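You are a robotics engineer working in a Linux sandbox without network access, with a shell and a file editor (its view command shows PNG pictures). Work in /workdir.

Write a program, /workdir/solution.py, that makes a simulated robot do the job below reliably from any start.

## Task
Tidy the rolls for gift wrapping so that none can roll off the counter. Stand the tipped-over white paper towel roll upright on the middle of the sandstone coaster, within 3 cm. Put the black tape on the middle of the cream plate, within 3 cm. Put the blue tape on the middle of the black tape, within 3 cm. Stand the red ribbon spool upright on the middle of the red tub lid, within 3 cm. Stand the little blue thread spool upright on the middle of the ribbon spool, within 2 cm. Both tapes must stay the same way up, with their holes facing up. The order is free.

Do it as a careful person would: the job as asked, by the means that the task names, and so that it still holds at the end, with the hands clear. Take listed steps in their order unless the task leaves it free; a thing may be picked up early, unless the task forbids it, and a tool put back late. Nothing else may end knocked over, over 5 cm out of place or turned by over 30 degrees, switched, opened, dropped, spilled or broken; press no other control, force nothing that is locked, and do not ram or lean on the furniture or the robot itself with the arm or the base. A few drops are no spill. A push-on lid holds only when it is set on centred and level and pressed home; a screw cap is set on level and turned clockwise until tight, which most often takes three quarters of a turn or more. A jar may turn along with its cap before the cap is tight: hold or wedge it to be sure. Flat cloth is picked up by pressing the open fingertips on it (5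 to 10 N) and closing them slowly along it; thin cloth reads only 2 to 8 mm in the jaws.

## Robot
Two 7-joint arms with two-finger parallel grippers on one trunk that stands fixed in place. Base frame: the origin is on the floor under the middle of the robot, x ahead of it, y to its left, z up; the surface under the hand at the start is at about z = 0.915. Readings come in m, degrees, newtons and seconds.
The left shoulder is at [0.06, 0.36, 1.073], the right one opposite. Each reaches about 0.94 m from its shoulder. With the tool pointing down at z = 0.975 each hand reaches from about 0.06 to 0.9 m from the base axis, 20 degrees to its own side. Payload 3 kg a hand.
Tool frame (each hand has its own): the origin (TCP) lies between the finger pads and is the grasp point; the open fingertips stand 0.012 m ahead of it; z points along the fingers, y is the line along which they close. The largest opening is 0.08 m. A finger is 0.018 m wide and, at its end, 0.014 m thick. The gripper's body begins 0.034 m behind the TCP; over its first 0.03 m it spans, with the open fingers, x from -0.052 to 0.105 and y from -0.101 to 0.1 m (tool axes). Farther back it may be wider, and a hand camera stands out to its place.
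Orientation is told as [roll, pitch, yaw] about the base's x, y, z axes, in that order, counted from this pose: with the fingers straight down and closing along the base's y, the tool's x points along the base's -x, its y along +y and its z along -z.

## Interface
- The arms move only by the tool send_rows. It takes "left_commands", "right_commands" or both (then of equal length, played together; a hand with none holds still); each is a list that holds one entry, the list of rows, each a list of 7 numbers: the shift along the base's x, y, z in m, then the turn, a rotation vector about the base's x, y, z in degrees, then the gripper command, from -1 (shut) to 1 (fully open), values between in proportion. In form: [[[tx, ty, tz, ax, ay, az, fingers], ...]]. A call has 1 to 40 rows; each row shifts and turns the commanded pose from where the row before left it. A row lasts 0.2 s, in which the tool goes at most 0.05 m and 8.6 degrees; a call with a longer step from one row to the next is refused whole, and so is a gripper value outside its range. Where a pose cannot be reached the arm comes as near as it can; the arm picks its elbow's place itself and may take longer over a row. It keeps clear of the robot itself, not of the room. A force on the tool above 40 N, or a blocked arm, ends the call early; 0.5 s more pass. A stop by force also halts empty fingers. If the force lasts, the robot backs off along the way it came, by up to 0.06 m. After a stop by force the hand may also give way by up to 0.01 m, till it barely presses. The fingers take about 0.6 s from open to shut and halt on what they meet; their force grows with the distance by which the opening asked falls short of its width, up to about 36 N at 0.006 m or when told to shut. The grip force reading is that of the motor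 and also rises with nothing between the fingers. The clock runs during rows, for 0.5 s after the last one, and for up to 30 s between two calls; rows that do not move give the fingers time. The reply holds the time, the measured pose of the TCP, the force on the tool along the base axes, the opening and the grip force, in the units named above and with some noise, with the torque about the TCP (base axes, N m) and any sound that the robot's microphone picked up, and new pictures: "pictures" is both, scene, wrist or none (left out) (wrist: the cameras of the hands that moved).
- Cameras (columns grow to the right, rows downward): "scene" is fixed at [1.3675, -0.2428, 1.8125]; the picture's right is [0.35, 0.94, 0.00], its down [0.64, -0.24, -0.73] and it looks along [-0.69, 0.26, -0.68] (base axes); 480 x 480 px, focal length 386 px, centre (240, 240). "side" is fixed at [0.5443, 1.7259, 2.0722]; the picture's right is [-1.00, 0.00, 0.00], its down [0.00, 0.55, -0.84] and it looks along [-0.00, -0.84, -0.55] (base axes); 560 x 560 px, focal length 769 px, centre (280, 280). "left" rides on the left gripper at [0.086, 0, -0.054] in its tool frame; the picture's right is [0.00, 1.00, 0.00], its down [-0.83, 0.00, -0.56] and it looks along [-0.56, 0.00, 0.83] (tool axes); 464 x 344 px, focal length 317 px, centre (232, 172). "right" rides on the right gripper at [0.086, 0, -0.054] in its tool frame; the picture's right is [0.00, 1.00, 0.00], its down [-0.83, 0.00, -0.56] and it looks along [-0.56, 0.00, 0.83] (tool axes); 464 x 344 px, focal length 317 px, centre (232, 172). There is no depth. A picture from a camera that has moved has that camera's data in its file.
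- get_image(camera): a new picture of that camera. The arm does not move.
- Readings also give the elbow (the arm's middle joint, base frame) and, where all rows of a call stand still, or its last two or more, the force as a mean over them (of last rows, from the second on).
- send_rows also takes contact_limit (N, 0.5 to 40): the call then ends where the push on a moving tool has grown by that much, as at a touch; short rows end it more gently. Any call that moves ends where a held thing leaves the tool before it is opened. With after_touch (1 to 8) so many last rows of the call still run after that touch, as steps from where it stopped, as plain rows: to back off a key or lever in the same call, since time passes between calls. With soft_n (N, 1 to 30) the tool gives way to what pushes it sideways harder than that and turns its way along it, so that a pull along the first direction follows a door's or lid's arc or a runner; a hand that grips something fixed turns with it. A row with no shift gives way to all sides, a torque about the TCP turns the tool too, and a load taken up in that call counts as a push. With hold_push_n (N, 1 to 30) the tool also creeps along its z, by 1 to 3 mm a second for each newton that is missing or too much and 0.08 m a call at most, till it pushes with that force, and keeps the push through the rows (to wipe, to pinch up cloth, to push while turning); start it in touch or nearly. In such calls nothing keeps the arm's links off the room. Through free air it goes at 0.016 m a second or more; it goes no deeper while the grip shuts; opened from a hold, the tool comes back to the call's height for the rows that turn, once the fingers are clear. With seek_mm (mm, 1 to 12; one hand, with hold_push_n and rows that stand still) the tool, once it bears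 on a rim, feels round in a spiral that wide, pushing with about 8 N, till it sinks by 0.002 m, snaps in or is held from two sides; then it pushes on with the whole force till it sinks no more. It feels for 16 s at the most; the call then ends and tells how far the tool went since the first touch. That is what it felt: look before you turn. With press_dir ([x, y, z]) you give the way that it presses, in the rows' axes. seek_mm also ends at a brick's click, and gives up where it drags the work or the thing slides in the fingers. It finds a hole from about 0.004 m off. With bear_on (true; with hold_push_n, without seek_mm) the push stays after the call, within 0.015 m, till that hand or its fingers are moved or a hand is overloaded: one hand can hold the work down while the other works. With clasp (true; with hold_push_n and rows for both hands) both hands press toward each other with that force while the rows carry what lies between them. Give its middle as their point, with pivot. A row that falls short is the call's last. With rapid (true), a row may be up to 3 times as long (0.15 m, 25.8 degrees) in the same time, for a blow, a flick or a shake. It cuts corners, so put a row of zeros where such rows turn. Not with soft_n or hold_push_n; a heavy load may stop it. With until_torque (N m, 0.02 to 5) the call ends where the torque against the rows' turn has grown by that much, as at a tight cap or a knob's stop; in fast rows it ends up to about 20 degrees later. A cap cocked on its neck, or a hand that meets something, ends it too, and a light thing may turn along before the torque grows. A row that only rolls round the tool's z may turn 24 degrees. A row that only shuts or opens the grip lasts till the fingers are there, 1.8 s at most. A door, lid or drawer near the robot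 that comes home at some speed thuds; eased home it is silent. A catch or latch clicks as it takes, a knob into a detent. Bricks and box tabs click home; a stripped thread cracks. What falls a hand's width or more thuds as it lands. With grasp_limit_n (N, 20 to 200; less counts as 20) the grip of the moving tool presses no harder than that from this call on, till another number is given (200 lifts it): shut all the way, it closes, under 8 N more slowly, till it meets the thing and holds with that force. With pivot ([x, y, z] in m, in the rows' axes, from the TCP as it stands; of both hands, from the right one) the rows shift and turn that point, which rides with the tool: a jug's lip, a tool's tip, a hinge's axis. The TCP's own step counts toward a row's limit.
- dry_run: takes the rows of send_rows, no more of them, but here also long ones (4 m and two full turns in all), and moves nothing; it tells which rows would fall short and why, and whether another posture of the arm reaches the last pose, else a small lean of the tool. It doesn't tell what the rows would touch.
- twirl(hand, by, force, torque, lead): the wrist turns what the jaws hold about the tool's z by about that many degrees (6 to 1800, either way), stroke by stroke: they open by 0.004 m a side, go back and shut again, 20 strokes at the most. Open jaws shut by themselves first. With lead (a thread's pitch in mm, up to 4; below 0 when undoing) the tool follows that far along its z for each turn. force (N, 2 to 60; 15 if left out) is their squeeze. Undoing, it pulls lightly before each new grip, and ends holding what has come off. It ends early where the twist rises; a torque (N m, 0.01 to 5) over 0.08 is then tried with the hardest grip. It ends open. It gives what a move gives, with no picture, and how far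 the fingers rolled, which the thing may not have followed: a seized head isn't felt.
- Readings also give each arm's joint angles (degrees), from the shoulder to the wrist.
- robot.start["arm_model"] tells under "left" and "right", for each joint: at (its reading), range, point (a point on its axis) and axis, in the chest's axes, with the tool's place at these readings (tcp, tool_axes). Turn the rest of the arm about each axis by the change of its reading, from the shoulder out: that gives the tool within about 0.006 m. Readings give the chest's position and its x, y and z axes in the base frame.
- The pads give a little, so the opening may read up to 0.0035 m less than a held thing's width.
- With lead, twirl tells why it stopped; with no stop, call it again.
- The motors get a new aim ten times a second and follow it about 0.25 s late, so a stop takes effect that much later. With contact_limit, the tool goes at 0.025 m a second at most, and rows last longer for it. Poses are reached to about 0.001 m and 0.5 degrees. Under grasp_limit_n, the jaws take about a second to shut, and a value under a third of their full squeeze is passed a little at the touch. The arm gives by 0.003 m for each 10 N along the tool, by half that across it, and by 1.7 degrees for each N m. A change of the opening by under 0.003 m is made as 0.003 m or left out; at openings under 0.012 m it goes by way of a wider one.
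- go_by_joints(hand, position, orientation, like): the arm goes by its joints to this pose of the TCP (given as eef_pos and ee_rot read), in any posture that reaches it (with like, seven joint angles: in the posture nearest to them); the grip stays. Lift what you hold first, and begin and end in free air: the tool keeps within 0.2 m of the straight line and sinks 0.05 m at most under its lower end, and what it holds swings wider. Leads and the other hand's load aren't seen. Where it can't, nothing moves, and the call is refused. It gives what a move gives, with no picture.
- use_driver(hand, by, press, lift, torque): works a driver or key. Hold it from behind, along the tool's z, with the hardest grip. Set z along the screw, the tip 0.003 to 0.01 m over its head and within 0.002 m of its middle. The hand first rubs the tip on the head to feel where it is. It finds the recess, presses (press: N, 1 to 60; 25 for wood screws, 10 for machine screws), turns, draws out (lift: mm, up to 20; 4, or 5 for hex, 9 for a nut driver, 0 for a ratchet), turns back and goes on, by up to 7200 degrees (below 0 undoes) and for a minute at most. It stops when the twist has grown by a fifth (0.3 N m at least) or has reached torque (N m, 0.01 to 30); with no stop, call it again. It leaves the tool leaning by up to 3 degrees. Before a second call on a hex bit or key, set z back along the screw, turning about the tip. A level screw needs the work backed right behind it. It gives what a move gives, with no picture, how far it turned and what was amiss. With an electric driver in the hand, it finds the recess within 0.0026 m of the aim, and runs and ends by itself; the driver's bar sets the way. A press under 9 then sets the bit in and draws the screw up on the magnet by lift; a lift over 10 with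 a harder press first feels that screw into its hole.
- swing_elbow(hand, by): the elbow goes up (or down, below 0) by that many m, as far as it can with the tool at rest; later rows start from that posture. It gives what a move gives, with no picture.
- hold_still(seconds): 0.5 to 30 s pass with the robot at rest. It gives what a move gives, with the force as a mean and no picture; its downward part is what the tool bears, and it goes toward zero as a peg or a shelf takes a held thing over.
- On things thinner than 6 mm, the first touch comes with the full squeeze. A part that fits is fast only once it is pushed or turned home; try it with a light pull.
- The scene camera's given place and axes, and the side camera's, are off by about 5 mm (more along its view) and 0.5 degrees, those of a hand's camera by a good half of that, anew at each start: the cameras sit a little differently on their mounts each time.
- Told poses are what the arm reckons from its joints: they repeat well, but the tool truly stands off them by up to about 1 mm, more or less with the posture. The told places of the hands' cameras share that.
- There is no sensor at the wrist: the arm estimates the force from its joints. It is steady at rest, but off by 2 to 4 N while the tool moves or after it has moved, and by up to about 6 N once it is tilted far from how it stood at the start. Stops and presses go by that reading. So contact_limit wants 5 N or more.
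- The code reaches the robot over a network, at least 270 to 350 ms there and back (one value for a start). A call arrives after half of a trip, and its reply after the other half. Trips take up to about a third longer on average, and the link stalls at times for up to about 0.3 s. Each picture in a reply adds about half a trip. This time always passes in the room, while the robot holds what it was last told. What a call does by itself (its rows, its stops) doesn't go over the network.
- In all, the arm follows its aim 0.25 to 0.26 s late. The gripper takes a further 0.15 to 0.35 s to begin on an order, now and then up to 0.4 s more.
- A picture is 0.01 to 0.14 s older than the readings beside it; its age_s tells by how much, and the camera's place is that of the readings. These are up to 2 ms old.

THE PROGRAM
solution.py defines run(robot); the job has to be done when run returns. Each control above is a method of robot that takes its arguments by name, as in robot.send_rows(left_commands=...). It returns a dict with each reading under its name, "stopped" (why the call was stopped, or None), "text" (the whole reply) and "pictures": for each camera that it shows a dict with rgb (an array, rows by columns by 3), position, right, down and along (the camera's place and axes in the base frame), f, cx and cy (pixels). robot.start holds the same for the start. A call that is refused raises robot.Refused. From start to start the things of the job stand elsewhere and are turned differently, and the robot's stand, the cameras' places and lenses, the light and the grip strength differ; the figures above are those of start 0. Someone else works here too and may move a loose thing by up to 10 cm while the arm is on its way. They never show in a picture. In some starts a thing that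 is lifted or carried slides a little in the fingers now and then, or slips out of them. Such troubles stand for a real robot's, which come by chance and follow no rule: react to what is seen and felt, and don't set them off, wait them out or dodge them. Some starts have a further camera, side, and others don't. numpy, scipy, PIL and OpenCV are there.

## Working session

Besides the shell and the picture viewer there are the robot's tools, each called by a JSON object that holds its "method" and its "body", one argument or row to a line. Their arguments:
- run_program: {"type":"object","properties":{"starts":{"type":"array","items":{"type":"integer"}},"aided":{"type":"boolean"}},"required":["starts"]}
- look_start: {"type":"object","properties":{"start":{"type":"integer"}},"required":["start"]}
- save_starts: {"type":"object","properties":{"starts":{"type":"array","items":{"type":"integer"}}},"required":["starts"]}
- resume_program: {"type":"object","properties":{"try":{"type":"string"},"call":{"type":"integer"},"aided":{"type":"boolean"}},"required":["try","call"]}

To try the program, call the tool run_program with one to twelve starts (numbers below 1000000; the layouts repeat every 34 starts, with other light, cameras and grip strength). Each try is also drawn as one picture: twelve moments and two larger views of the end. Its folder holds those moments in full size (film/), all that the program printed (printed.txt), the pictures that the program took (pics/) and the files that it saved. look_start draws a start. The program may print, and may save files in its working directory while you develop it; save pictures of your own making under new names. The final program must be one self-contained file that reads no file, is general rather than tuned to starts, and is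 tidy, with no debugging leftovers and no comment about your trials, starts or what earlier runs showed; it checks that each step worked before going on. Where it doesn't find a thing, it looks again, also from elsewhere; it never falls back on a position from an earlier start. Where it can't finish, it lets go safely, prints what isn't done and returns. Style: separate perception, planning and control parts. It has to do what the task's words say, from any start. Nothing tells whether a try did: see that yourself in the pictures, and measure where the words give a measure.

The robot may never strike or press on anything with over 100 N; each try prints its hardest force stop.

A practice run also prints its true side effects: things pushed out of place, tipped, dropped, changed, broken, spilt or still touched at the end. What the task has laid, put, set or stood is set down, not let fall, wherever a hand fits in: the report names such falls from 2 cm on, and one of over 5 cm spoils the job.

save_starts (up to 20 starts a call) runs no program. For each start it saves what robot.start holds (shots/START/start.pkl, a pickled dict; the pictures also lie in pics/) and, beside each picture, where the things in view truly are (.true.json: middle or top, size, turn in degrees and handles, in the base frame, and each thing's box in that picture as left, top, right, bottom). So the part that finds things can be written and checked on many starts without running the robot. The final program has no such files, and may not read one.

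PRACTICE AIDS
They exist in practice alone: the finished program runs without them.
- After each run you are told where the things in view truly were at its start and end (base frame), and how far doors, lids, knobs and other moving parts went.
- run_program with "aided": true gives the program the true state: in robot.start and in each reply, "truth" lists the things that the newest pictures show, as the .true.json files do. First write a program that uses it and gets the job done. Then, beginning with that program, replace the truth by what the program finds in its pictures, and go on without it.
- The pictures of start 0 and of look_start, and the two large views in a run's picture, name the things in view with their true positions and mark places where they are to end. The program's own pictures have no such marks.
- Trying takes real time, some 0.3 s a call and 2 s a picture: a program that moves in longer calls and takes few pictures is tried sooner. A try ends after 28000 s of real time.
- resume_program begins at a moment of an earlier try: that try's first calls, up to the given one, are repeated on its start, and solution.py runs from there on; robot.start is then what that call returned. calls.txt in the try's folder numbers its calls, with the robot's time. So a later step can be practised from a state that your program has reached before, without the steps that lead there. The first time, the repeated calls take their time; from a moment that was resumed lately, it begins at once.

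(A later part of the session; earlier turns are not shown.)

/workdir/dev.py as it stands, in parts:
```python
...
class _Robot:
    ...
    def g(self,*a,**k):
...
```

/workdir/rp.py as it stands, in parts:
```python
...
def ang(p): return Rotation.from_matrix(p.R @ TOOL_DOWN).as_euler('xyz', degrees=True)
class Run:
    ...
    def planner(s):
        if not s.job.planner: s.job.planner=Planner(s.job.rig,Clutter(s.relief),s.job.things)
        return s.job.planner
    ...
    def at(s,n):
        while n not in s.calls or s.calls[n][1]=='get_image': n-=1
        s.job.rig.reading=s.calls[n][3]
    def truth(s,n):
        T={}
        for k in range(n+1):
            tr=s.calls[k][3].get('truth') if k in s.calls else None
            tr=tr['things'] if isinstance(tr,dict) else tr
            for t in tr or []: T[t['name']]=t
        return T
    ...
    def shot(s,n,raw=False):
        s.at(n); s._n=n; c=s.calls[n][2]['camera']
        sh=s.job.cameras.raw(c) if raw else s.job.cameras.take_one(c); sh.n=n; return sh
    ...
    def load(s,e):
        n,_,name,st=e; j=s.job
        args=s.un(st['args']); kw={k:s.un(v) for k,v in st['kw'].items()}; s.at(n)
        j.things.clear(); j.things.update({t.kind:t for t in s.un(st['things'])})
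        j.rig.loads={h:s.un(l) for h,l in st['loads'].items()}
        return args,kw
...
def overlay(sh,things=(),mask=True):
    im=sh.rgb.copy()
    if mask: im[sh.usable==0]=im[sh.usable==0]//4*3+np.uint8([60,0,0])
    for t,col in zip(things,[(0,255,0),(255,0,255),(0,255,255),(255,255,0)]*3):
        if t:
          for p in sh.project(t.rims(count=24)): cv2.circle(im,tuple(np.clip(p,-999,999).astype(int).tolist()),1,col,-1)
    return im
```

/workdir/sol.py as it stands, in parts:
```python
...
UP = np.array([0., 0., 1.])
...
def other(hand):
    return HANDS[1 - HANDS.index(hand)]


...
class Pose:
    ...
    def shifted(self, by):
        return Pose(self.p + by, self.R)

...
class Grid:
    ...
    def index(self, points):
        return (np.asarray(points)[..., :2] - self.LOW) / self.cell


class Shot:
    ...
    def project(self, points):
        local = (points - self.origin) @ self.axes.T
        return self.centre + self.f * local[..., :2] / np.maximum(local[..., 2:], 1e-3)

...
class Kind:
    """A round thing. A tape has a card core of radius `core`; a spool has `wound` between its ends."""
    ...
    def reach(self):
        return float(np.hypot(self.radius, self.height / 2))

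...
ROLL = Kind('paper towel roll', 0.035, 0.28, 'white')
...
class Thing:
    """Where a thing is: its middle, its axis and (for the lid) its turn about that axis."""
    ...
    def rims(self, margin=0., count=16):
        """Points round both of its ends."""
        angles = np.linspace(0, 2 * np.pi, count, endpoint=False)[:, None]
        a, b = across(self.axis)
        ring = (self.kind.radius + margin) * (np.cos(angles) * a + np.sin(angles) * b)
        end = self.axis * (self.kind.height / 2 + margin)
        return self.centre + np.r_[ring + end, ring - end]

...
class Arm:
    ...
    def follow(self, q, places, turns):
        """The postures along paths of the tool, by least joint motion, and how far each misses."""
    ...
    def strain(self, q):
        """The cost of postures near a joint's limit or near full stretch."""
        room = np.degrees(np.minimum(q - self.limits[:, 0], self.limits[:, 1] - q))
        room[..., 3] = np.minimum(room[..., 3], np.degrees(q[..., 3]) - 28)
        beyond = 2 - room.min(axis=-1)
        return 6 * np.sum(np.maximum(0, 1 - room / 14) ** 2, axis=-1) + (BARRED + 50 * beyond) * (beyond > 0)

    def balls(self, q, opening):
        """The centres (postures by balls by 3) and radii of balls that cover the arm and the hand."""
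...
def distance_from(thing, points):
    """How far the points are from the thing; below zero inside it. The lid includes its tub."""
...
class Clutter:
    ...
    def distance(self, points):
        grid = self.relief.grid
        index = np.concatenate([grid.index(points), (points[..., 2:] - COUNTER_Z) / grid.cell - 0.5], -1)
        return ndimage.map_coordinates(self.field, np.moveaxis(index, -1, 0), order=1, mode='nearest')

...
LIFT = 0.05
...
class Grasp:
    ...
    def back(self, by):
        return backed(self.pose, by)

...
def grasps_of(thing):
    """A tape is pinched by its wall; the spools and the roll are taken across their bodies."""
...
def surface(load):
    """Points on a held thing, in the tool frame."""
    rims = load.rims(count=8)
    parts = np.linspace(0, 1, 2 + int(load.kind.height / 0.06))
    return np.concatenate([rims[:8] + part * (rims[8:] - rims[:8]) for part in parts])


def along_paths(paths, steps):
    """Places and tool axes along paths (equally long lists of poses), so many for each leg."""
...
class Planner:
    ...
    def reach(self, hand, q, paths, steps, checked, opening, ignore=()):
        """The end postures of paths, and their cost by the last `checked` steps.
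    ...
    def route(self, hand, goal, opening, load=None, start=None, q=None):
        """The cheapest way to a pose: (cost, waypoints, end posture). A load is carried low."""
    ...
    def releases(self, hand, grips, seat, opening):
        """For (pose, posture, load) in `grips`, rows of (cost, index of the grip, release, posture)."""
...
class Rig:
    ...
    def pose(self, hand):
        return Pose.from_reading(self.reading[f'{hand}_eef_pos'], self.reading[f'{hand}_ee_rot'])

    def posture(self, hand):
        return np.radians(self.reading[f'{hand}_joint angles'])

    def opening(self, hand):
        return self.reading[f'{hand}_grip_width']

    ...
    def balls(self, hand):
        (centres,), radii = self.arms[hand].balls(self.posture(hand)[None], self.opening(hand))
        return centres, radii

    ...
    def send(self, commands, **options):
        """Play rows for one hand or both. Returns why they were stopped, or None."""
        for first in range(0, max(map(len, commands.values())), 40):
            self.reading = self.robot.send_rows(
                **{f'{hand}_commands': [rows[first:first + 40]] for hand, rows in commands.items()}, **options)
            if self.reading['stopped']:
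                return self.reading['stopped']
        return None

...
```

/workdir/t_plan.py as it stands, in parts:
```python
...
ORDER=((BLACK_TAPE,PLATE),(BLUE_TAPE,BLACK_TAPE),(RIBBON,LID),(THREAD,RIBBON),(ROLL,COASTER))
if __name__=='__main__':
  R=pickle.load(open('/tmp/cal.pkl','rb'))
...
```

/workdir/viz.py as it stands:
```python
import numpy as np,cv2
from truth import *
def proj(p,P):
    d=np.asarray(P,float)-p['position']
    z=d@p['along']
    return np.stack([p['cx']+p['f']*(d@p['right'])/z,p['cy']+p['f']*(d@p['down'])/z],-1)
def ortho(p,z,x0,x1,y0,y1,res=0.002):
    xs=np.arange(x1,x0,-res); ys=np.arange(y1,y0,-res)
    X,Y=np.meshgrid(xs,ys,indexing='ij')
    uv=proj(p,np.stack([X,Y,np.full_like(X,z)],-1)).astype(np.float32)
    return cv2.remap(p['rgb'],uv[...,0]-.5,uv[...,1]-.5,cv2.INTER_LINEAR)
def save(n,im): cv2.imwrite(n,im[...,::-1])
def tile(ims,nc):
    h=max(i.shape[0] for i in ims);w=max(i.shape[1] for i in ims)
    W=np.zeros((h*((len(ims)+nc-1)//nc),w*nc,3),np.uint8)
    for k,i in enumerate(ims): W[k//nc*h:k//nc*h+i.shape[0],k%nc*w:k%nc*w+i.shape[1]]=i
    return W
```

View /workdir/runs/008_start23/film.png

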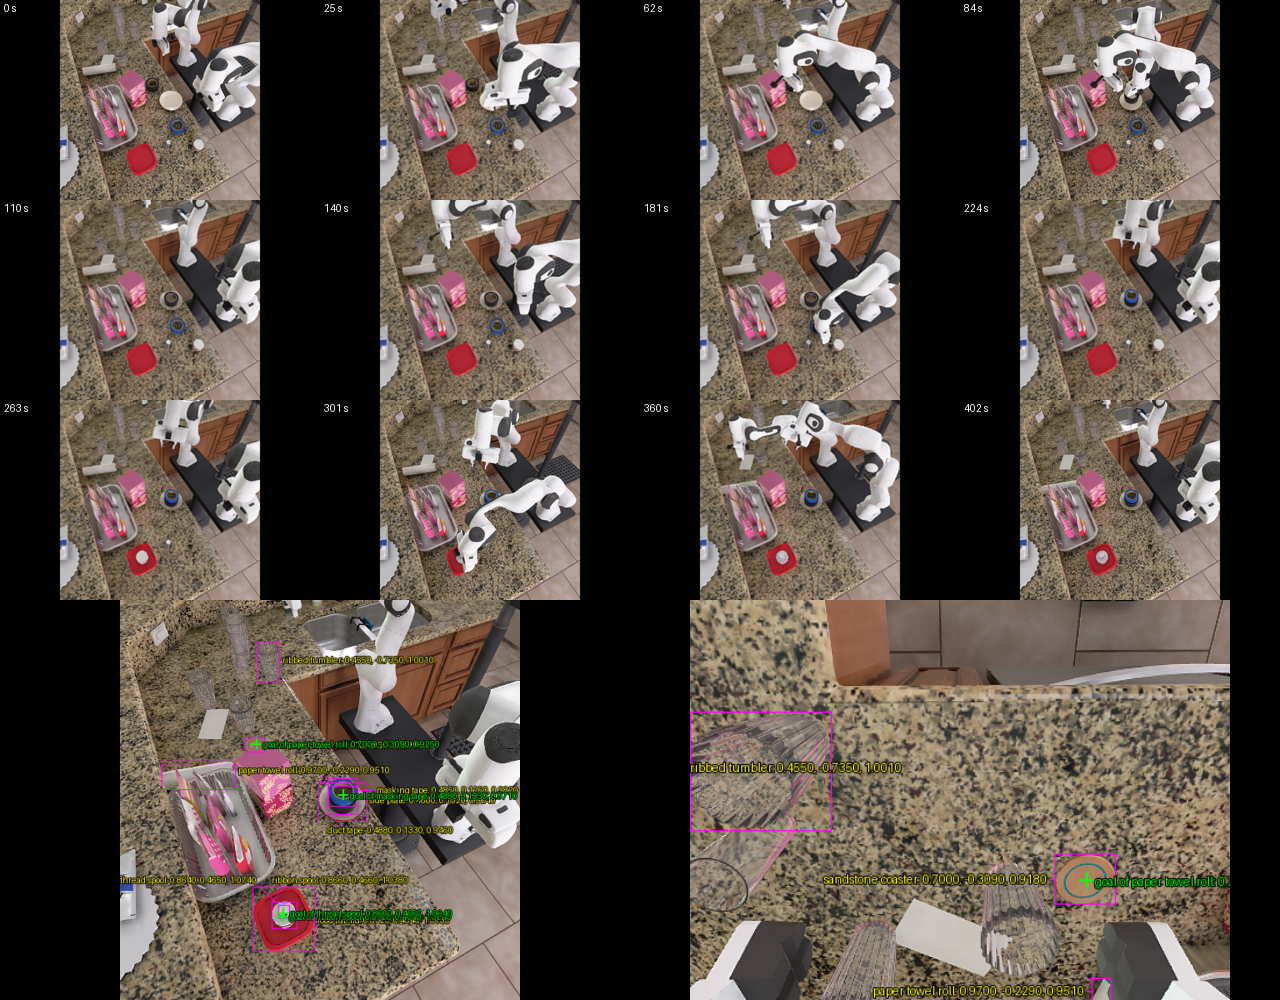

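```bash
cd /workdir && show(){ awk '/attempt paper/{f=1} f' runs/008_start$1/log.txt | grep -v "track\|swin" | sed -n $2p | cut -c1-175; echo; }; show 25 26,42; show 29 4,26; show 30 4,30; grep -h "transfer paper\|best_release right" runs/00[78]_*/log.txt | cut -c1-170 | grep -A1 "transfer paper.*plan" | grep -v '^--' | sed -E 's/^ *[0-9.]+ +//' | awk '/transfer/{printf "%s %s %s %s | ",$5,$6,$9,$10} /best_rel/{print $4}'
```

```text
 313.4   #161 send r 17 (629 -270 1049) (-33 41 18) q (62 43 -56 85 -7 98 -26) F (-1 -3 -0) w 54.7/38 stopped in row 14 (right hand): the force on the tool changed by as mu
 313.4 let_go right <paper towel roll (641 -268 1032) l49 b-162 q0.82 w0.76 err(-2 -0 -0) t131>
 314.7   #162 send r 1 (629 -270 1049) (-33 41 18) q (62 43 -56 85 -7 99 -26) F (-1 -3 0) w 79.8/0 
 316.1   #163 send r 4 (642 -243 1074) (-32 41 18) q (59 46 -54 75 -6 105 -27) F (-1 -4 1) w 79.8/0 
 316.1 SETBACK in let_go the right hand did not arrive (out of reach)
 316.1 attempt paper towel roll
 316.1 find_again paper towel roll
 316.1   viewpoint right paper towel roll -> None 0.7s
 316.1   viewpoint left paper towel roll -> <(605 119 1431)(39 5 -136)> 0.2s
 320.8   #164 send l 10 (606 117 1430) (39 5 -136) q (25 -8 -4 90 13 62 -119) F (0 0 2) w 58.8/0 
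 320.8   viewpoint right paper towel roll -> <(587 -292 1289)(0 12 23)> 0.2s
 324.8   #166 send r 11 (587 -292 1290) (0 12 23) q (61 12 -61 76 6 110 -22) F (-1 -1 -0) w 79.8/0 
 324.8   find paper towel roll [le165 ri167] -> <paper towel roll (552 -141 950) l90 b14 q1.00 w1.03 err(0 -1 -1) t90> 0.2s
 324.8   look_closely paper towel roll [le165 ri167] -> None 0.1s
 331.8   #168 send l 22 (398 521 1359) (-0 10 -0) q (-9 -20 -10 94 -7 115 -21) F (2 -0 1) w 58.8/0 
 335.4   #170 send r 8 (400 -520 1360) (0 10 -0) q (52 -36 -44 92 -26 122 3) F (1 -0 -0) w 79.8/0 
 337.1   transfer paper towel roll (459 -364 922) -> <plan 11 right g(552 -141 956)(0 0 14) r(458 -358 1062)(-104 90 0) q(46 -4 -14 148 -76 102 -35)> 2.7s

 306.9   transfer paper towel roll (470 -420 922) -> <plan 41 right g(850 -427 956)(0 -6 -14) r(470 -414 1082)(0 84 91) q(27 -5 -4 142 -70 100 -40)> 1.7s
 306.9   viewpoint left coaster -> <(617 222 1349)(-0 -26 -103)> 0.2s
 313.0   #161 send l 16 (617 222 1350) (0 -26 -103) q (10 10 -7 67 28 106 -93) F (0 0 0) w 58.9/0 
 313.0 pick right paper towel roll 
 317.8   #162 send r 14 (832 -423 1127) (0 -6 -14) q (-2 45 -5 45 2 84 8) F (1 0 -1) w 79.5/0 
 322.2   #166 send r 8 (844 -424 1014) (0 -6 -14) q (-2 46 -4 59 2 69 9) F (1 -0 0) w 79.5/0 
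 325.3   #170 send r 1 (843 -422 1008) (-0 -6 -14) q (-2 46 -5 60 2 69 9) F (-1 -2 -1) w 79.5/0 
 328.9   #171 send r 14 (848 -424 956) (0 -6 -14) q (-2 50 -4 62 3 63 9) F (0 0 0) w 79.5/0 
 330.9   #172 send r 1 (848 -424 956) (0 -6 -14) q (-2 50 -4 62 3 63 9) F (1 0 1) w 56.0/28 
 332.5   #173 send r 4 (849 -424 1006) (0 -6 -14) q (-2 48 -4 57 2 69 9) F (-1 -1 -0) w 55.1/28 
 332.5 line_up right coaster
 332.5   best_release right -> [2000.00 None] 1.6s
 332.5 SETBACK in line_up the coaster cannot be reached with this grasp
 335.2   #174 send r 1 (849 -424 1006) (0 -6 -14) q (-2 48 -4 57 2 69 9) F (0 -1 -0) w 55.1/28 
 335.2 put_aside right
 335.2   best_release right -> [972.10 <(645 -245 1076)(-1 84 -135)>] 1.6s
 343.7   #175 send r 30 (646 -245 1126) (-0 84 -135) q (-16 -5 17 135 119 52 43) F (-2 1 -2) w 55.1/29 
 343.7 straighten right (650 -240 915)
 343.7   in_hand right [le176 ri177 sc178 si179] -> None 0.2s
 343.7 set_down right (650 -240 915)
 350.0   #180 send r 17 (646 -245 1076) (-1 84 -135) q (-15 0 17 136 122 55 36) F (-4 1 1) w 55.1/29 stopped in row 15 (right hand): the force on the tool changed by as mu
 350.0 let_go right <paper towel roll (650 -240 1055) l0 b47 q0.84 w0.78 err(0 2 0) t180>
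 351.5   #181 send r 1 (646 -245 1076) (-1 84 -135) q (-15 0 17 136 122 55 36) F (-4 1 0) w 80.0/0 

 289.5   transfer paper towel roll (493 -381 922) -> <plan 32 right g(849 -424 956)(-0 -6 -14) r(493 -375 1082)(0 84 91) q(33 1 -7 135 -67 103 -40)> 1.6s
 289.5   viewpoint left coaster -> <(619 222 1346)(-0 -24 -102)> 0.2s
 295.7   #159 send l 16 (619 221 1346) (-0 -24 -102) q (13 10 -10 67 27 105 -92) F (-1 -1 -0) w 58.9/0 
 295.7 pick right paper towel roll 
 299.6   #160 send r 14 (832 -419 1125) (0 -6 -15) q (-1 45 -7 45 4 84 9) F (0 -2 2) w 79.6/0 
 303.8   #164 send r 8 (845 -424 1017) (0 -6 -14) q (-1 47 -7 58 4 70 8) F (-3 -1 2) w 79.6/0 
 306.7   #168 send r 1 (844 -422 1009) (0 -6 -14) q (-0 46 -7 60 4 68 8) F (-2 -1 2) w 79.6/0 
 310.3   #169 send r 14 (850 -424 955) (0 -6 -14) q (-1 50 -6 61 4 63 8) F (-1 1 2) w 79.6/0 
 312.2   #170 send r 1 (850 -424 955) (0 -6 -14) q (-1 50 -6 61 4 63 8) F (-0 1 2) w 54.3/38 
 313.8   #171 send r 4 (850 -424 1005) (0 -6 -14) q (-1 49 -6 56 4 69 8) F (-3 -1 -1) w 53.8/39 
 313.8 line_up right coaster
 313.8   best_release right -> [2000.00 None] 1.8s
 313.8 SETBACK in line_up the coaster cannot be reached with this grasp
 316.6   #172 send r 1 (850 -424 1005) (0 -6 -14) q (-1 49 -6 56 4 69 8) F (-3 -1 -0) w 53.8/38 
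 316.6 put_aside right
 316.6   best_release right -> [2000.00 None] 1.9s
 316.6   best_release right -> [2000.00 None] 1.9s
 316.6   best_release right -> [2000.00 None] 1.9s
 316.6 SETBACK in put_aside there is no room for the paper towel roll
 323.3   #173 send r 1 (850 -424 1005) (0 -6 -14) q (-1 49 -6 56 4 69 8) F (-3 -1 -0) w 53.8/38 
 323.3 lower_anywhere right
 327.1   #174 send r 18 (850 -424 955) (0 -6 -14) q (-1 50 -6 61 4 63 8) F (-2 -1 2) w 53.8/39 stopped in row 15 (right hand): the force on the tool changed by as mu
 327.1 let_go right <paper towel roll (869 -428 950) l90 b166 q0.85 w0.88 err(-0 -0 -1) t90>
 328.6   #175 send r 1 (850 -424 955) (0 -6 -14) q (-1 50 -6 61 4 63 8) F (-2 -2 1) w 79.8/0 
 330.2   #176 send r 4 (845 -422 1015) (-0 -6 -14) q (-1 47 -6 58 4 70 8) F (-2 -1 -1) w 79.8/0 
 331.6   #177 send r 3 (838 -420 1075) (-0 -6 -14) q (-1 45 -6 53 4 77 8) F (-2 -1 0) w 79.8/0 
 331.6 attempt paper towel roll

(628 -232 <plan 12 | [6.13
(500 -182 <plan 16 | [24.68
(673 -238 <plan 26 | [541.64
(532 -165 <plan 17 | (532 -165 <plan 18 | (532 -165 <plan 16 | [8.40
(553 -337 <plan 24 | [15.67
(595 -243 <plan 15 | (595 -243 <plan 21 | (595 -243 <plan 14 | (595 -243 <plan 19 | (595 -243 <plan 14 | (595 -243 <plan 18 | (595 -243 <plan 14 | (595 -243 <plan 20 | (436 -432 <plan 18 | (436 -432 <plan 19 | (436 -432 <plan 18 | [12.20
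(571 -200 <plan 16 | [8.63
(510 -471 <plan 26 | [16.70
(685 -231 <plan 18 | [9.02
(552 -337 <plan 62 | [59.14
(685 -231 <plan 22 | [12.49
(700 -310 <plan 65 | [572.38
(563 -132 <plan 17 | [12.76
(459 -364 <plan 18 | [30.47
(459 -364 <plan 11 | [5.48
(560 -98 <plan 16 | [885.57
(629 -99 <plan 17 | [12.07
(596 -162 <plan 13 | [7.64
(470 -420 <plan 41 | [2000.00
(470 -420 <plan 5 | [2.80
(493 -381 <plan 32 | [2000.00
(493 -381 <plan 32 | [1239.56
(493 -381 <plan 28 | [726.57
(624 -191 <plan 18 | (624 -191 <plan 36 | (624 -191 <plan 17 | (624 -191 <plan 32 | (624 -191 <plan 18 | (624 -191 <plan 33 | (624 -191 <plan 18 | (624 -191 <plan 31 | [10.95
(600 -254 <plan 16 | [19.51
```

View /workdir/runs/008_start25/film.png

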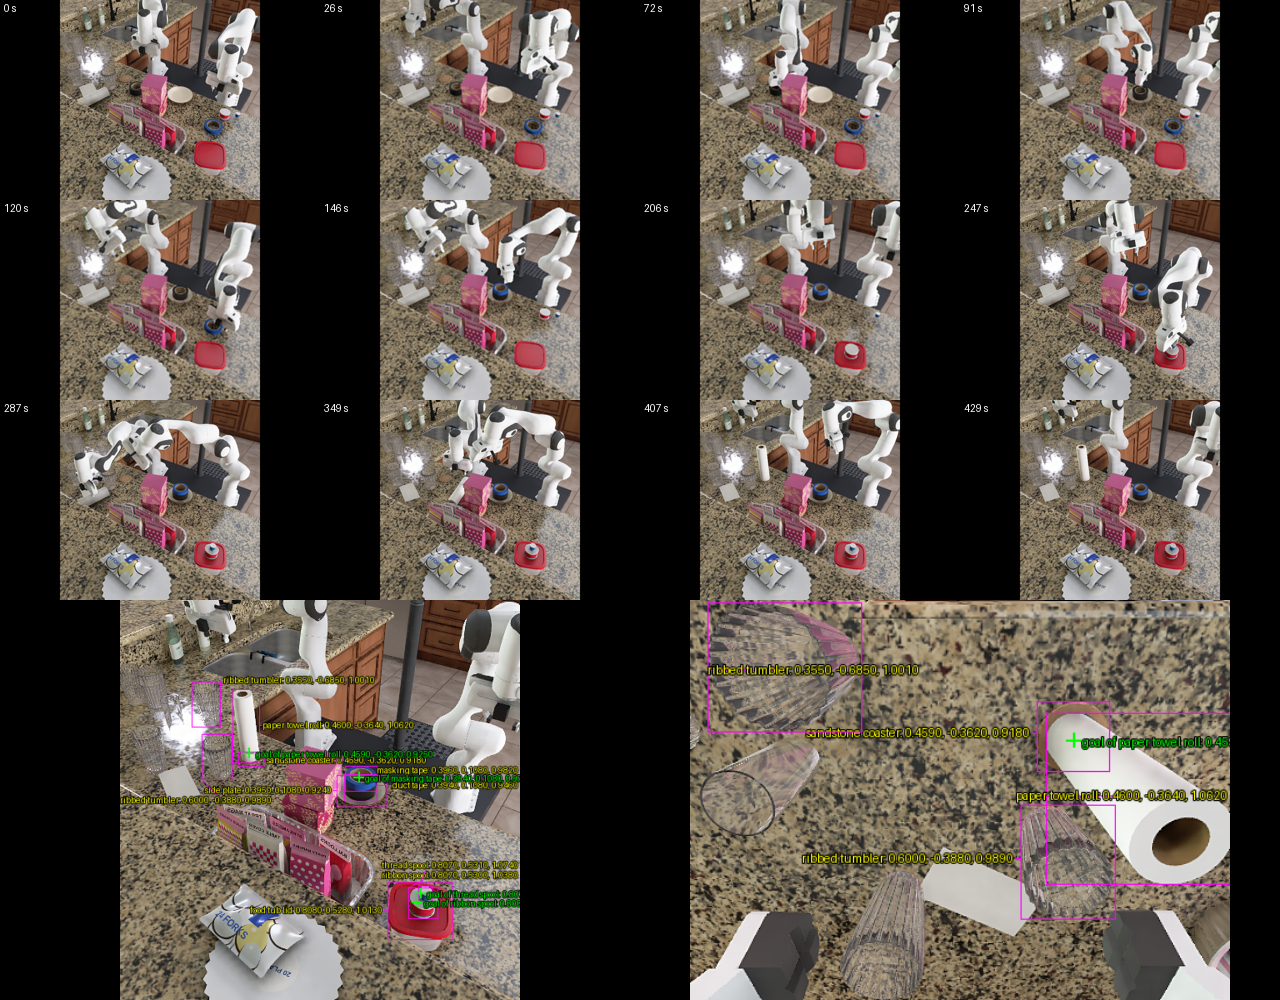

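```bash
cd /workdir && cat > t_route.py <<'E'
from rp import *
def brk(P,hand,way,load,opening=None,q=None,start=None):
    rig=P.rig; arm=rig.arms[hand]; start=start or rig.pose(hand); q=rig.posture(hand) if q is None else q
    pl,tu=along_paths([[start]+way],(3,9,9,3)); Q,m=arm.follow(q[None],pl,tu); Q=Q[0]
    c,r=arm.balls(Q,opening or rig.opening(hand)); oc,orr=rig.balls(other(hand))
    f=lambda x,k=1000:' '.join('%4.0f'%min(v*k,999) for v in x)
    print('  way',[ (tuple((w.p*1000).astype(int).tolist())) for w in way])
    print('  strain',f(arm.strain(Q),1)); print('  miss  ',f(m[0])); print('  q4    ',f(np.degrees(Q[:,3]),1));print('  q1    ',f(np.degrees(Q[:,0]),1))
    print('  clut  ',f((P.clutter.distance(c)-r).min(1)))
    print('  oarm  ',f((np.linalg.norm(c[:,:,None]-oc,axis=3)-r[:,None]-orr).min((1,2))))
    if load:
        pts=pl[0][:,None]+surface(load)@tu[0].swapaxes(1,2)
        print('  Lclut ',f(P.clutter.distance(pts).min(1))); print('  Lz    ',f(pts[...,2].min(1)-.915))
if __name__=='__main__':
  for st,n in ((23,177),(25,156),(26,None),(29,173),(30,171)):
    r=Run('008',st); P=r.planner()
    e=[e for e in r.states if e[2]=='best_release' and e[3]['args'][1][1]==ROLL.name][0]
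    (hand,load,seat,op),_=r.load(e)
    opts=sorted(P.releases(hand,[(P.rig.pose(hand),P.rig.posture(hand),load)],seat,op),key=lambda o:o[0])
    c,way,_=P.route(hand,opts[0][2].shifted(UP*LIFT),P.rig.opening(hand),load)
    print(st,[round(o[0]) for o in opts[:5]],'route',round(c)); brk(P,hand,way,load)
E
python3 t_route.py
```

```text
23 [523, 1626, 1657, 1663, 1668] route 50
  way [(840, -408, 1095), (889, -176, 1095), (694, -311, 1192), (694, -311, 1192)]
  strain    0    0    0    0    0    0    0    0    0    0    0    0    0    0    0    0    0    0    0    0    0    0    0    0
  miss      0    0    0    0    0    0    0    0    0    0    0    0    0    0    0    0    0    0    0    0    0    0    0    0
  q4       59   54   47   42   39   40   44   49   54   59   62   65   78   87   94  100  105  110  114  119  123  123  123  123
  q1       -2   -2   -2   -2   -3   -3   -3   -3   -3   -2   -1   -0   -5   -9  -14  -18  -21  -23  -25  -26  -27  -27  -27  -27
  clut     34   46   67   62   49   46   47   56   71   74   56   41   69   95   67   46   31   28   31   45   60   60   60   60
  oarm    140  134  130  130  128  124  119  113  106   98   89   80   77   81   91  104  118  106   97   92   88   88   88   88
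  Lclut    14   20   22   20   20   24   30   40   47   52   37   14   38   66   87   78   52   40   31   34   42   42   42   42
  Lz       80  110  140  133  123  113  100   85   69   53   37   21   18   16   15   16   20   25   33   44   57   57   57   57
25 [1, 1, 1, 5, 6] route 30
  way [(798, -373, 1095), (633, -265, 1095), (459, -358, 1132), (459, -358, 1132)]
  strain    0    0    0    0    0    0    0    0    0    0    0    0    0    0    0    0    0    0    0    0    0    0    0    0
  miss      0    0    0    0    0    0    0    0    0    0    0    0    0    0    0    0    0    0    0    0    0    0    0    0
  q4       69   65   60   61   61   62   63   65   67   70   72   76   82   88   95  102  109  116  123  130  137  137  137  137
  q1        1    1    1    3    5    7   10   12   14   17   19   22   22   23   24   25   25   26   27   27   28   28   28   28
  clut     41   54   75   72   73   77   71   62   53   49   46   21   16   18   17   -0   -5    9   31   52   53   53   53   53
  oarm    142  135  129  106   83   60   37   17    5    6   14    0    3    2   15   38   68  101  137  175  215  215  215  215
  Lclut    16   22   24   11   -1    4   10   16   20   28   38   42   33   28   22   12   11    6   18   36   57   57   57   57
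  Lz       79  109  139  129  119  108   98   87   77   66   55   46   42   39   37   36   37   40   44   50   57   57   57   57
26 [876, 878, 883, 1892, 1912] route 9
  way [(849, -374, 1097), (703, -239, 1097), (557, -104, 1132), (557, -104, 1132)]
  strain    0    0    0    0    0    0    0    0    0    0    0    0    0    0    0    0    0    0    0    0    0    0    0    0
  miss      0    0    0    0    0    0    0    0    0    0    0    0    0    0    0    0    0    0    0    0    0    0    0    0
  q4       54   48   39   45   50   56   62   67   73   79   85   91   96  102  107  112  118  123  128  132  137  137  137  137
  q1       -0   -0   -0   -1   -2   -3   -4   -5   -6   -7   -8   -9   -9  -10  -10  -10  -10  -10   -9   -8   -7   -7   -7   -7
  clut     44   54   72   73   77   66   44   26   16    8    7   14   28   42   57   55   58   57   62   73   84   84   84   84
  oarm    216  210  206  203  202  202  204  206  209  210  211  211  200  186  173  161  149  139  130  122  115  115  115  115
  Lclut    17   17   17   29   34   49   56   67   68   75   72   67   63   58   67   81   81   79   76   72   66   66   66   66
  Lz       80  110  140  129  118  107   96   85   75   65   55   46   42   39   37   37   38   41   45   50   57   57   57   57
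29 [2044, 2059, 2108, 2108, 3576] route 33
  way [(848, -424, 1096), (664, -320, 1096), (475, -416, 1132), (475, -416, 1132)]
  strain    0    0    1    0    0    0    0    0    0    0    0    0    0    0    0    0    0    0    0    0    0    0    0    0
  miss      0    0    0    0    0    0    0    0    0    0    0    0    0    0    0    0    0    0    0    0    0    0    0    0
  q4       53   47   37   38   39   40   40   41   43   44   46   49   53   58   63   68   74   79   85   91   97   97   97   97
  q1       -2   -2   -3   -2   -0    1    2    3    5    6    8    9    9   10   10   10   10   10   10   10   10   10   10   10
  clut     33   45   64   64   67   70   55   42   29   25   27   32   27   24   26   33   32   32   31   31   30   30   30   30
  oarm    492  488  486  474  461  448  435  421  405  388  371  354  356  358  360  362  366  371  377  386  396  396  396  396
  Lclut     9    9    9    9    5   14   14   18   25   24   26   37   22    8   -1   -9   -7   10   35   61   92   92   92   92
  Lz       80  110  140  127  114  102   90   78   67   58   49   41   38   36   35   36   37   40   45   50   57   57   57   57
30 [2079, 2154, 2202, 2228, 2247] route 18
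  way [(850, -423, 1095), (694, -185, 1095), (493, -385, 1131), (493, -385, 1131)]
  strain    0    0    2    0    0    0    0    0    0    0    0    0    0    0    0    0    0    0    0    0    0    0    0    0
  miss      0    0    1    0    0    0    0    0    0    0    0    0    0    0    0    0    0    0    0    0    0    0    0    0
  q4       52   46   35   41   47   52   57   63   68   74   79   85   91   97  103  108  112  117  121  125  128  128  128  128
  q1       -1   -1   -2   -1   -1   -0   -0   -0    0    0    0    0   -3   -5   -8  -11  -13  -15  -18  -20  -23  -23  -23  -23
  clut     35   45   64   70   77   58   46   36   43   58   75   71   73   60   54   38   27   27   34   31   20   20   20   20
  oarm    489  486  484  472  462  453  444  437  431  423  403  382  406  432  460  489  506  511  517  522  528  528  528  528
  Lclut     5    5    5   25   45   67   87  102   94   66   42   25   52   78   60   45   29   27   37   60   84   84   84   84
  Lz       80  110  140  128  117  105   93   82   72   62   53   45   41   38   37   37   38   40   45   50   57   57   57   57
```

```bash
cd /workdir && python3 - <<'E'
from rp import *
r=Run('008',23); P=r.planner()
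e=[e for e in r.states if e[2]=='transfer' and e[0]>185][0]
(t,seat),_=r.load(e); print(t.centre,t.axis)
G=grasps_of(t); hand='right'; start=P.rig.pose(hand); arm=P.rig.arms[hand]
paths=[[start,g.back(g.look_from),g.back(g.pause_at),g.pose] for g in G]
q,c=P.reach(hand,P.rig.posture(hand),paths,(10,1,1),3,G[0].opening,(t.kind,))
for k in np.argsort(c)[:4]:
    cc,rr=arm.balls(q[k],0.08); d=P.clutter.distance(cc)-rr
    print(k,c[k],G[k].pose.p,ang(G[k].pose),'q4',np.degrees(q[k,:,3]),'clut',d.min(1),d.argmin(1))
H=r.relief.heights; im=cv2.resize(cv2.applyColorMap((H/0.3*255).astype(np.uint8),cv2.COLORMAP_JET)[...,::-1],None,fx=4,fy=4,interpolation=0)
for p in t.rims(): cv2.circle(im,tuple((r.relief.grid.index(p)[::-1]*4+2).astype(int).tolist()),1,(255,255,255),-1)
a=np.hstack([overlay(r.shot(183),[t]),overlay(r.shot(185),[t])])
im=np.pad(im,((0,0),(0,a.shape[1]-im.shape[1]),(0,0)))
cv2.imwrite('v_a.png',np.vstack([a,im])[...,::-1])
# when did the tumbler move in start 32
r=Run('008',32); last=None
for n,e in r.calls.items():
    tr=e[3].get('truth'); tr=tr['things'] if isinstance(tr,dict) else tr
    for x in tr or []:
        if x['name']=='ribbed tumbler' and x['centre'][0]>0.5:
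            k=(x['centre'],x.get('turn',x.get('turn_deg')))
            if k!=last: print(n,k,list(x)); last=k
E
```

```text
[ 1.002 -0.237  0.95 ] [-0.972  0.234  0.   ]
69 1000.5653044688032 [ 0.963 -0.227  0.956] [  0.    12.   -13.52] q4 [52.047 52.047 57.515] clut [0.197 0.191 0.094] [18 30 19]
63 1000.5808350693695 [ 1.08  -0.255  0.956] [  0.    12.   -13.52] q4 [45.226 45.226 45.226] clut [0.173 0.173 0.193] [22 22 22]
46 1000.627297704042 [ 1.06  -0.251  0.956] [  0.     0.   -13.52] q4 [43.794 43.794 43.794] clut [0.194 0.194 0.194] [29 29 29]
57 1000.641139780258 [ 1.021 -0.241  0.956] [  0.     6.   -13.52] q4 [42.062 42.062 42.062] clut [0.187 0.192 0.193] [ 2 29 29]
8 ([0.67, -0.67, 1.001], None) ['name', 'centre', 'size', 'yaw', 'tilt', 'foot_top_z']
8 ([0.55, -0.438, 0.989], None) ['name', 'centre', 'size', 'yaw', 'tilt', 'foot_top_z']
9 ([0.67, -0.67, 1.001], None) ['name', 'centre', 'size', 'yaw', 'tilt', 'foot_top_z']
9 ([0.55, -0.438, 0.989], None) ['name', 'centre', 'size', 'yaw', 'tilt', 'foot_top_z']
10 ([0.67, -0.67, 1.001], None) ['name', 'centre', 'size', 'yaw', 'tilt', 'foot_top_z']
10 ([0.55, -0.438, 0.989], None) ['name', 'centre', 'size', 'yaw', 'tilt', 'foot_top_z']
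11 ([0.67, -0.67, 1.001], None) ['name', 'centre', 'size', 'yaw', 'tilt', 'foot_top_z']
11 ([0.55, -0.438, 0.989], None) ['name', 'centre', 'size', 'yaw', 'tilt', 'foot_top_z']
12 ([0.67, -0.67, 1.001], None) ['name', 'centre', 'size', 'yaw', 'tilt', 'foot_top_z']
12 ([0.55, -0.438, 0.989], None) ['name', 'centre', 'size', 'yaw', 'tilt', 'foot_top_z']
13 ([0.67, -0.67, 1.001], None) ['name', 'centre', 'size', 'yaw', 'tilt', 'foot_top_z']
13 ([0.55, -0.438, 0.989], None) ['name', 'centre', 'size', 'yaw', 'tilt', 'foot_top_z']
17 ([0.67, -0.67, 1.001], None) ['name', 'centre', 'size', 'yaw', 'tilt', 'foot_top_z']
18 ([0.55, -0.438, 0.989], None) ['name', 'centre', 'size', 'yaw', 'tilt', 'foot_top_z']
18 ([0.67, -0.67, 1.001], None) ['name', 'centre', 'size', 'yaw', 'tilt', 'foot_top_z']
19 ([0.55, -0.438, 0.989], None) ['name', 'centre', 'size', 'yaw', 'tilt', 'foot_top_z']
19 ([0.67, -0.67, 1.001], None) ['name', 'centre', 'size', 'yaw', 'tilt', 'foot_top_z']
20 ([0.55, -0.438, 0.989], None) ['name', 'centre', 'size', 'yaw', 'tilt', 'foot_top_z']
145 ([0.67, -0.67, 1.001], None) ['name', 'centre', 'size', 'yaw', 'tilt', 'foot_top_z']
146 ([0.55, -0.438, 0.989], None) ['name', 'centre', 'size', 'yaw', 'tilt', 'foot_top_z']
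146 ([0.67, -0.67, 1.001], None) ['name', 'centre', 'size', 'yaw', 'tilt', 'foot_top_z']
147 ([0.55, -0.438, 0.989], None) ['name', 'centre', 'size', 'yaw', 'tilt', 'foot_top_z']
147 ([0.67, -0.67, 1.001], None) ['name', 'centre', 'size', 'yaw', 'tilt', 'foot_top_z']
148 ([0.55, -0.438, 0.989], None) ['name', 'centre', 'size', 'yaw', 'tilt', 'foot_top_z']
148 ([0.67, -0.67, 1.001], None) ['name', 'centre', 'size', 'yaw', 'tilt', 'foot_top_z']
149 ([0.55, -0.438, 0.989], None) ['name', 'centre', 'size', 'yaw', 'tilt', 'foot_top_z']
149 ([0.67, -0.67, 1.001], None) ['name', 'centre', 'size', 'yaw', 'tilt', 'foot_top_z']
150 ([0.55, -0.438, 0.989], None) ['name', 'centre', 'size', 'yaw', 'tilt', 'foot_top_z']
150 ([0.67, -0.67, 1.001], None) ['name', 'centre', 'size', 'yaw', 'tilt', 'foot_top_z']
151 ([0.55, -0.438, 0.989], None) ['name', 'centre', 'size', 'yaw', 'tilt', 'foot_top_z']
151 ([0.67, -0.67, 1.001], None) ['name', 'centre', 'size', 'yaw', 'tilt', 'foot_top_z']
152 ([0.55, -0.438, 0.989], None) ['name', 'centre', 'size', 'yaw', 'tilt', 'foot_top_z']
152 ([0.67, -0.67, 1.001], None) ['name', 'centre', 'size', 'yaw', 'tilt', 'foot_top_z']
153 ([0.55, -0.438, 0.989], None) ['name', 'centre', 'size', 'yaw', 'tilt', 'foot_top_z']
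153 ([0.67, -0.67, 1.001], None) ['name', 'centre', 'size', 'yaw', 'tilt', 'foot_top_z']
154 ([0.55, -0.438, 0.989], None) ['name', 'centre', 'size', 'yaw', 'tilt', 'foot_top_z']
154 ([0.67, -0.67, 1.001], None) ['name', 'centre', 'size', 'yaw', 'tilt', 'foot_top_z']
155 ([0.55, -0.438, 0.989], None) ['name', 'centre', 'size', 'yaw', 'tilt', 'foot_top_z']
155 ([0.67, -0.67, 1.001], None) ['name', 'centre', 'size', 'yaw', 'tilt', 'foot_top_z']
156 ([0.55, -0.438, 0.989], None) ['name', 'centre', 'size', 'yaw', 'tilt', 'foot_top_z']
156 ([0.67, -0.67, 1.001], None) ['name', 'centre', 'size', 'yaw', 'tilt', 'foot_top_z']
157 ([0.55, -0.438, 0.989], None) ['name', 'centre', 'size', 'yaw', 'tilt', 'foot_top_z']
173 ([0.548, -0.443, 0.991], None) ['name', 'centre', 'size', 'yaw', 'tilt', 'foot_top_z']
174 ([0.551, -0.439, 0.989], None) ['name', 'centre', 'size', 'yaw', 'tilt', 'foot_top_z']
177 ([0.67, -0.67, 1.001], None) ['name', 'centre', 'size', 'yaw', 'tilt', 'foot_top_z']
178 ([0.551, -0.439, 0.989], None) ['name', 'centre', 'size', 'yaw', 'tilt', 'foot_top_z']
178 ([0.67, -0.67, 1.001], None) ['name', 'centre', 'size', 'yaw', 'tilt', 'foot_top_z']
179 ([0.551, -0.439, 0.989], None) ['name', 'centre', 'size', 'yaw', 'tilt', 'foot_top_z']
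```

View /workdir/v_a.png

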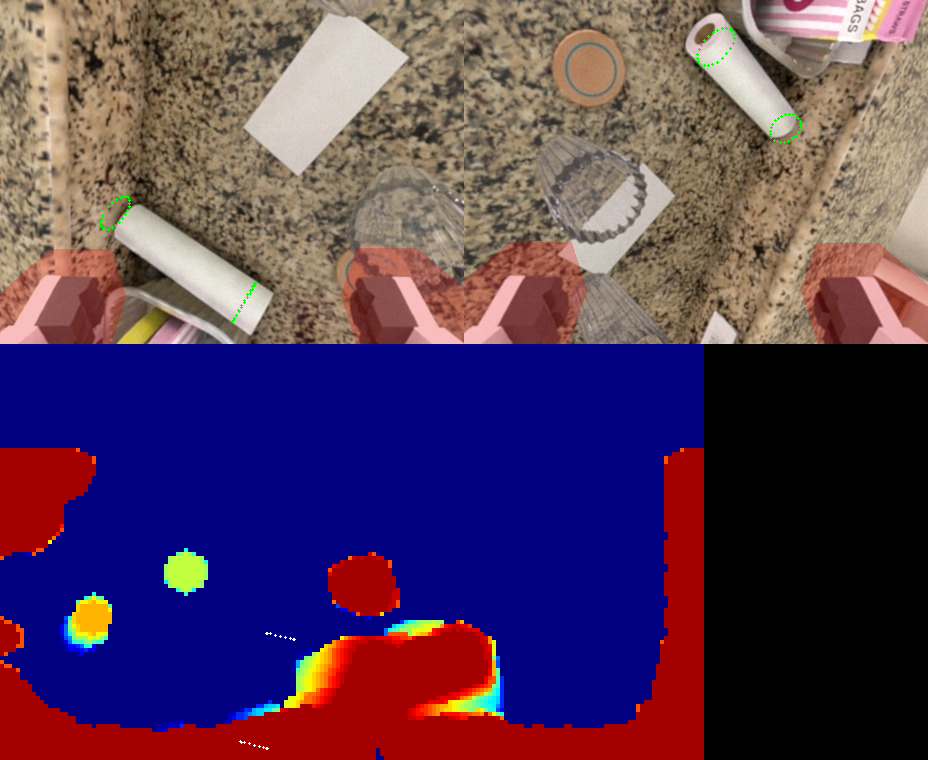

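```bash
cd /workdir && awk '/line_up right coaster/{f=1} f' runs/008_start32/log.txt | head -16 | cut -c1-170; python3 - <<'E'
from rp import *
r=Run('008',32); P=r.planner(); T=r.truth(157)
for n in range(157,176):
    if r.calls[n][1]=='send_rows':
        r.at(n); c,rr=P.rig.balls('right'); d=P.clutter.distance(c)-rr; k=d.argmin()
        t=Thing(Kind('g',0.045,0.148,''),np.array([0.55,-0.438,0.989])); dt=distance_from(t,c)-rr
        print(n,'clut %.3f'%d.min(),k,c[k],'true %.3f'%dt.min(),dt.argmin())
print([x for x in r.calls[157][3]['truth']['things'] if 'tumbler' in x['name']][:1] if isinstance(r.calls[157][3]['truth'],dict) else [x for x in r.calls[157][3]['truth'] if 'tumbler' in x['name']][:1])
g=r.relief.grid; i,j=np.round(g.index([0.55,-0.438])).astype(int); print((r.relief.heights[i-7:i+8,j-7:j+8]*100).round().astype(int))
ims=[]
for n in range(158,176):
    if r.calls[n][1]=='get_image' and r.calls[n][2]['camera'] in('scene','left'):
        sh=r.shot(n); p=sh.project(np.array([0.55,-0.438,1.05])).astype(int); h=70 if sh.camera=='scene' else 140
        im=cv2.getRectSubPix(sh.rgb,(2*h,2*h),tuple(map(float,p))); ims.append(cv2.resize(im,(300,300),interpolation=cv2.INTER_CUBIC)); print(n,sh.camera)
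cv2.imwrite('v_a.png',np.hstack(ims[-4:])[...,::-1])
E
```

```text
 289.9 line_up right coaster
 289.9   best_release right -> [19.51 <(604 -259 1082)(-90 90 -149)>] 1.6s
 297.0   #157 send r 23 (604 -259 1132) (-43 90 -102) q (-15 30 6 91 64 123 53) F (1 -0 -1) w 55.9/29 
 297.0 straighten right (600 -254 922)
 297.0   in_hand right [le158 ri159 sc160 si161] -> None 0.3s
 297.0   track coaster [le162 ri163 sc164 si165] -> <coaster (599 -254 918) l0 b0 q0.91 w1.08 err(-1 -0 0) t0> 0.0s
 304.5   #166 send r 9 (605 -259 1100) (-44 90 -104) q (-15 32 5 91 62 122 50) F (-1 0 2) w 55.9/29 
 304.5   track coaster [le167 ri168 sc169 si170] -> <coaster (598 -255 918) l0 b0 q0.82 w0.72 err(-2 -1 0) t0> 0.0s
 304.5 set_down right (600 -254 922)
 309.2   #171 send r 9 (604 -259 1082) (-36 90 -95) q (-15 33 5 92 61 121 48) F (0 1 -0) w 55.9/29 stopped in row 7 (right hand): the force on the tool changed by as muc
 309.2 let_go right <paper towel roll (600 -254 1062) l0 b108 q0.81 w1.07 err(-1 -0 -1) t178>
 310.7   #172 send r 1 (604 -259 1082) (113 90 54) q (-15 34 5 92 62 121 48) F (0 1 -1) w 79.9/0 
 312.5   #173 send r 5 (635 -310 1081) (-159 90 142) q (-18 41 5 79 61 127 52) F (1 1 -0) w 79.9/0 
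 314.0   #174 send r 3 (651 -337 1141) (-144 90 157) q (-21 42 6 70 65 132 60) F (-0 2 0) w 79.9/0 
 314.0   find paper towel roll [le175 ri176] -> <paper towel roll (599 -249 1062) l0 b0 q0.53 w0.62 err(-0 1 0) t180> 0.4s
 314.0 inspect
157 clut 0.024 16 [ 0.614 -0.411  1.133] true 0.044 16
166 clut -0.002 16 [ 0.614 -0.411  1.1  ] true 0.014 16
171 clut -0.010 16 [ 0.613 -0.412  1.082] true 0.000 16
172 clut -0.009 16 [ 0.614 -0.411  1.08 ] true -0.000 16
173 clut -0.018 4 [ 0.603 -0.405  1.08 ] true -0.006 4
174 clut 0.031 4 [ 0.619 -0.431  1.141] true 0.051 4
[{'name': 'ribbed tumbler', 'centre': [0.55, -0.438, 0.989], 'size': [0.104, 0.099, 0.148], 'yaw': -14.0, 'tilt': 0, 'foot_top_z': [0.915, 1.063]}]
[[ 0  0  0  0  0  0  0  0  0  0  0  0  0  0  0]
 [ 0  0  0  0  0  0  0  0  0  0  0  0  0  0  0]
 [ 0  0  0  0  0  0 13 17 13  0  0  0  0  0  0]
 [ 0  0  0  0 17 17 17 17 17 17 17  0  0  0  0]
 [ 0  0  5 17 17 17 17 17 17 17 17 16 15  0  0]
 [ 0  0  9 17 17 17 17 17 17 17 17 17 15 10  0]
 [ 0  0 17 17 17 17 17 17 17 17 17 17 16 15  0]
 [ 0  0 17 17 17 17 17 17 17 17 17 17 16 15  0]
 [ 0  0 17 17 17 17 17 17 17 17 17 17 16 15  0]
 [ 0  0 17 17 17 17 17 17 17 17 17 16 15 14  0]
 [ 0  0 10 17 17 17 17 17 17 17 17 16 15  0  0]
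 [ 0  0  0 17 17 17 17 17 17 17 16 15 14  0  0]
 [ 0  0  0  0  0 13 17 16 15 14 11  0  0  0  0]
 [ 0  0  0  0  0  0  0 11  6  0  0  0  0  0  0]
 [ 0  0  0  0  0  0  0  0  0  0  0  0  0  0  0]]
158 left
160 scene
162 left
164 scene
167 left
169 scene
175 left
```

View /workdir/v_a.png

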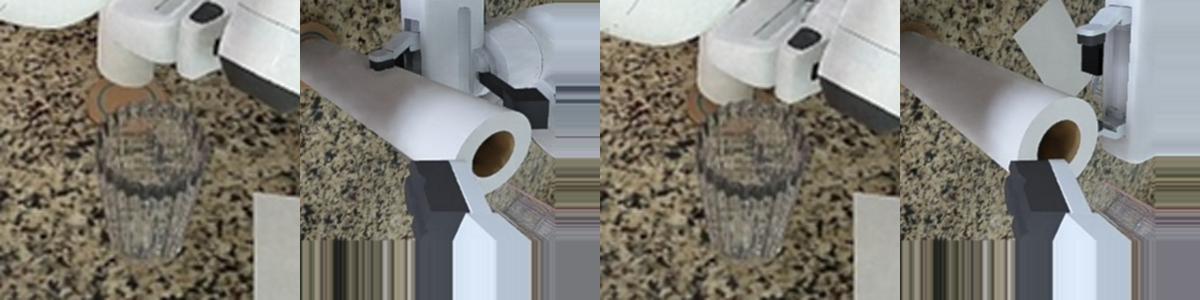

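```bash
cd /workdir && for f in runs/00[578]_*/log.txt; do grep -B4 "SETBACK.*slipped" $f | grep "#" | sed -E 's/ q \([^)]*\) F \([^)]*\)//' | cut -c1-110 | tail -2 | tr '\n' '|'; grep -q "SETBACK.*slipped" $f && echo " $(basename $(dirname $f))"; done
```

```text
 212.1   #115 send l 3 (438 487 972) (-0 12 -30) w 60.0/39 | 216.4   #116 send l 22 (616 494 1075) (-0 12 -70) w 0.0/30 stopped in row 13 (left hand): the held thing left| 007_start17
  67.6   #36 send r 3 (425 -324 974) (0 -0 10) w 19.6/35 |  69.8   #37 send r 11 (437 -229 980) (0 -0 10) w 0.0/25 stopped in row 5 (right hand): the held thing left th| 007_start18
  99.9   #64 send r 13 (457 26 981) (0 -0 60) w 0.0/30 stopped in row 7 (right hand): the held thing left the | 007_start22
 351.0   #177 send r 4 (840 -408 1006) (0 6 166) w 54.8/30 | 355.2   #178 send r 34 (846 -384 1095) (-5 4 160) w 0.0/24 stopped in row 6 (right hand): the held thing left| 008_start23
 124.0   #64 send l 1 (558 425 932) (0 0 -30) w 18.8/32 | 125.7   #65 send l 4 (558 425 982) (0 0 -30) w 0.0/24 stopped in row 4 (left hand): the held thing left the t| 008_start26
  74.2   #35 send l 1 (392 -142 943) (0 0 -90) w 20.3/43 |  75.8   #36 send l 4 (391 -142 994) (0 0 -90) w 0.0/32 stopped in row 4 (left hand): the held thing left the | 008_start27
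```

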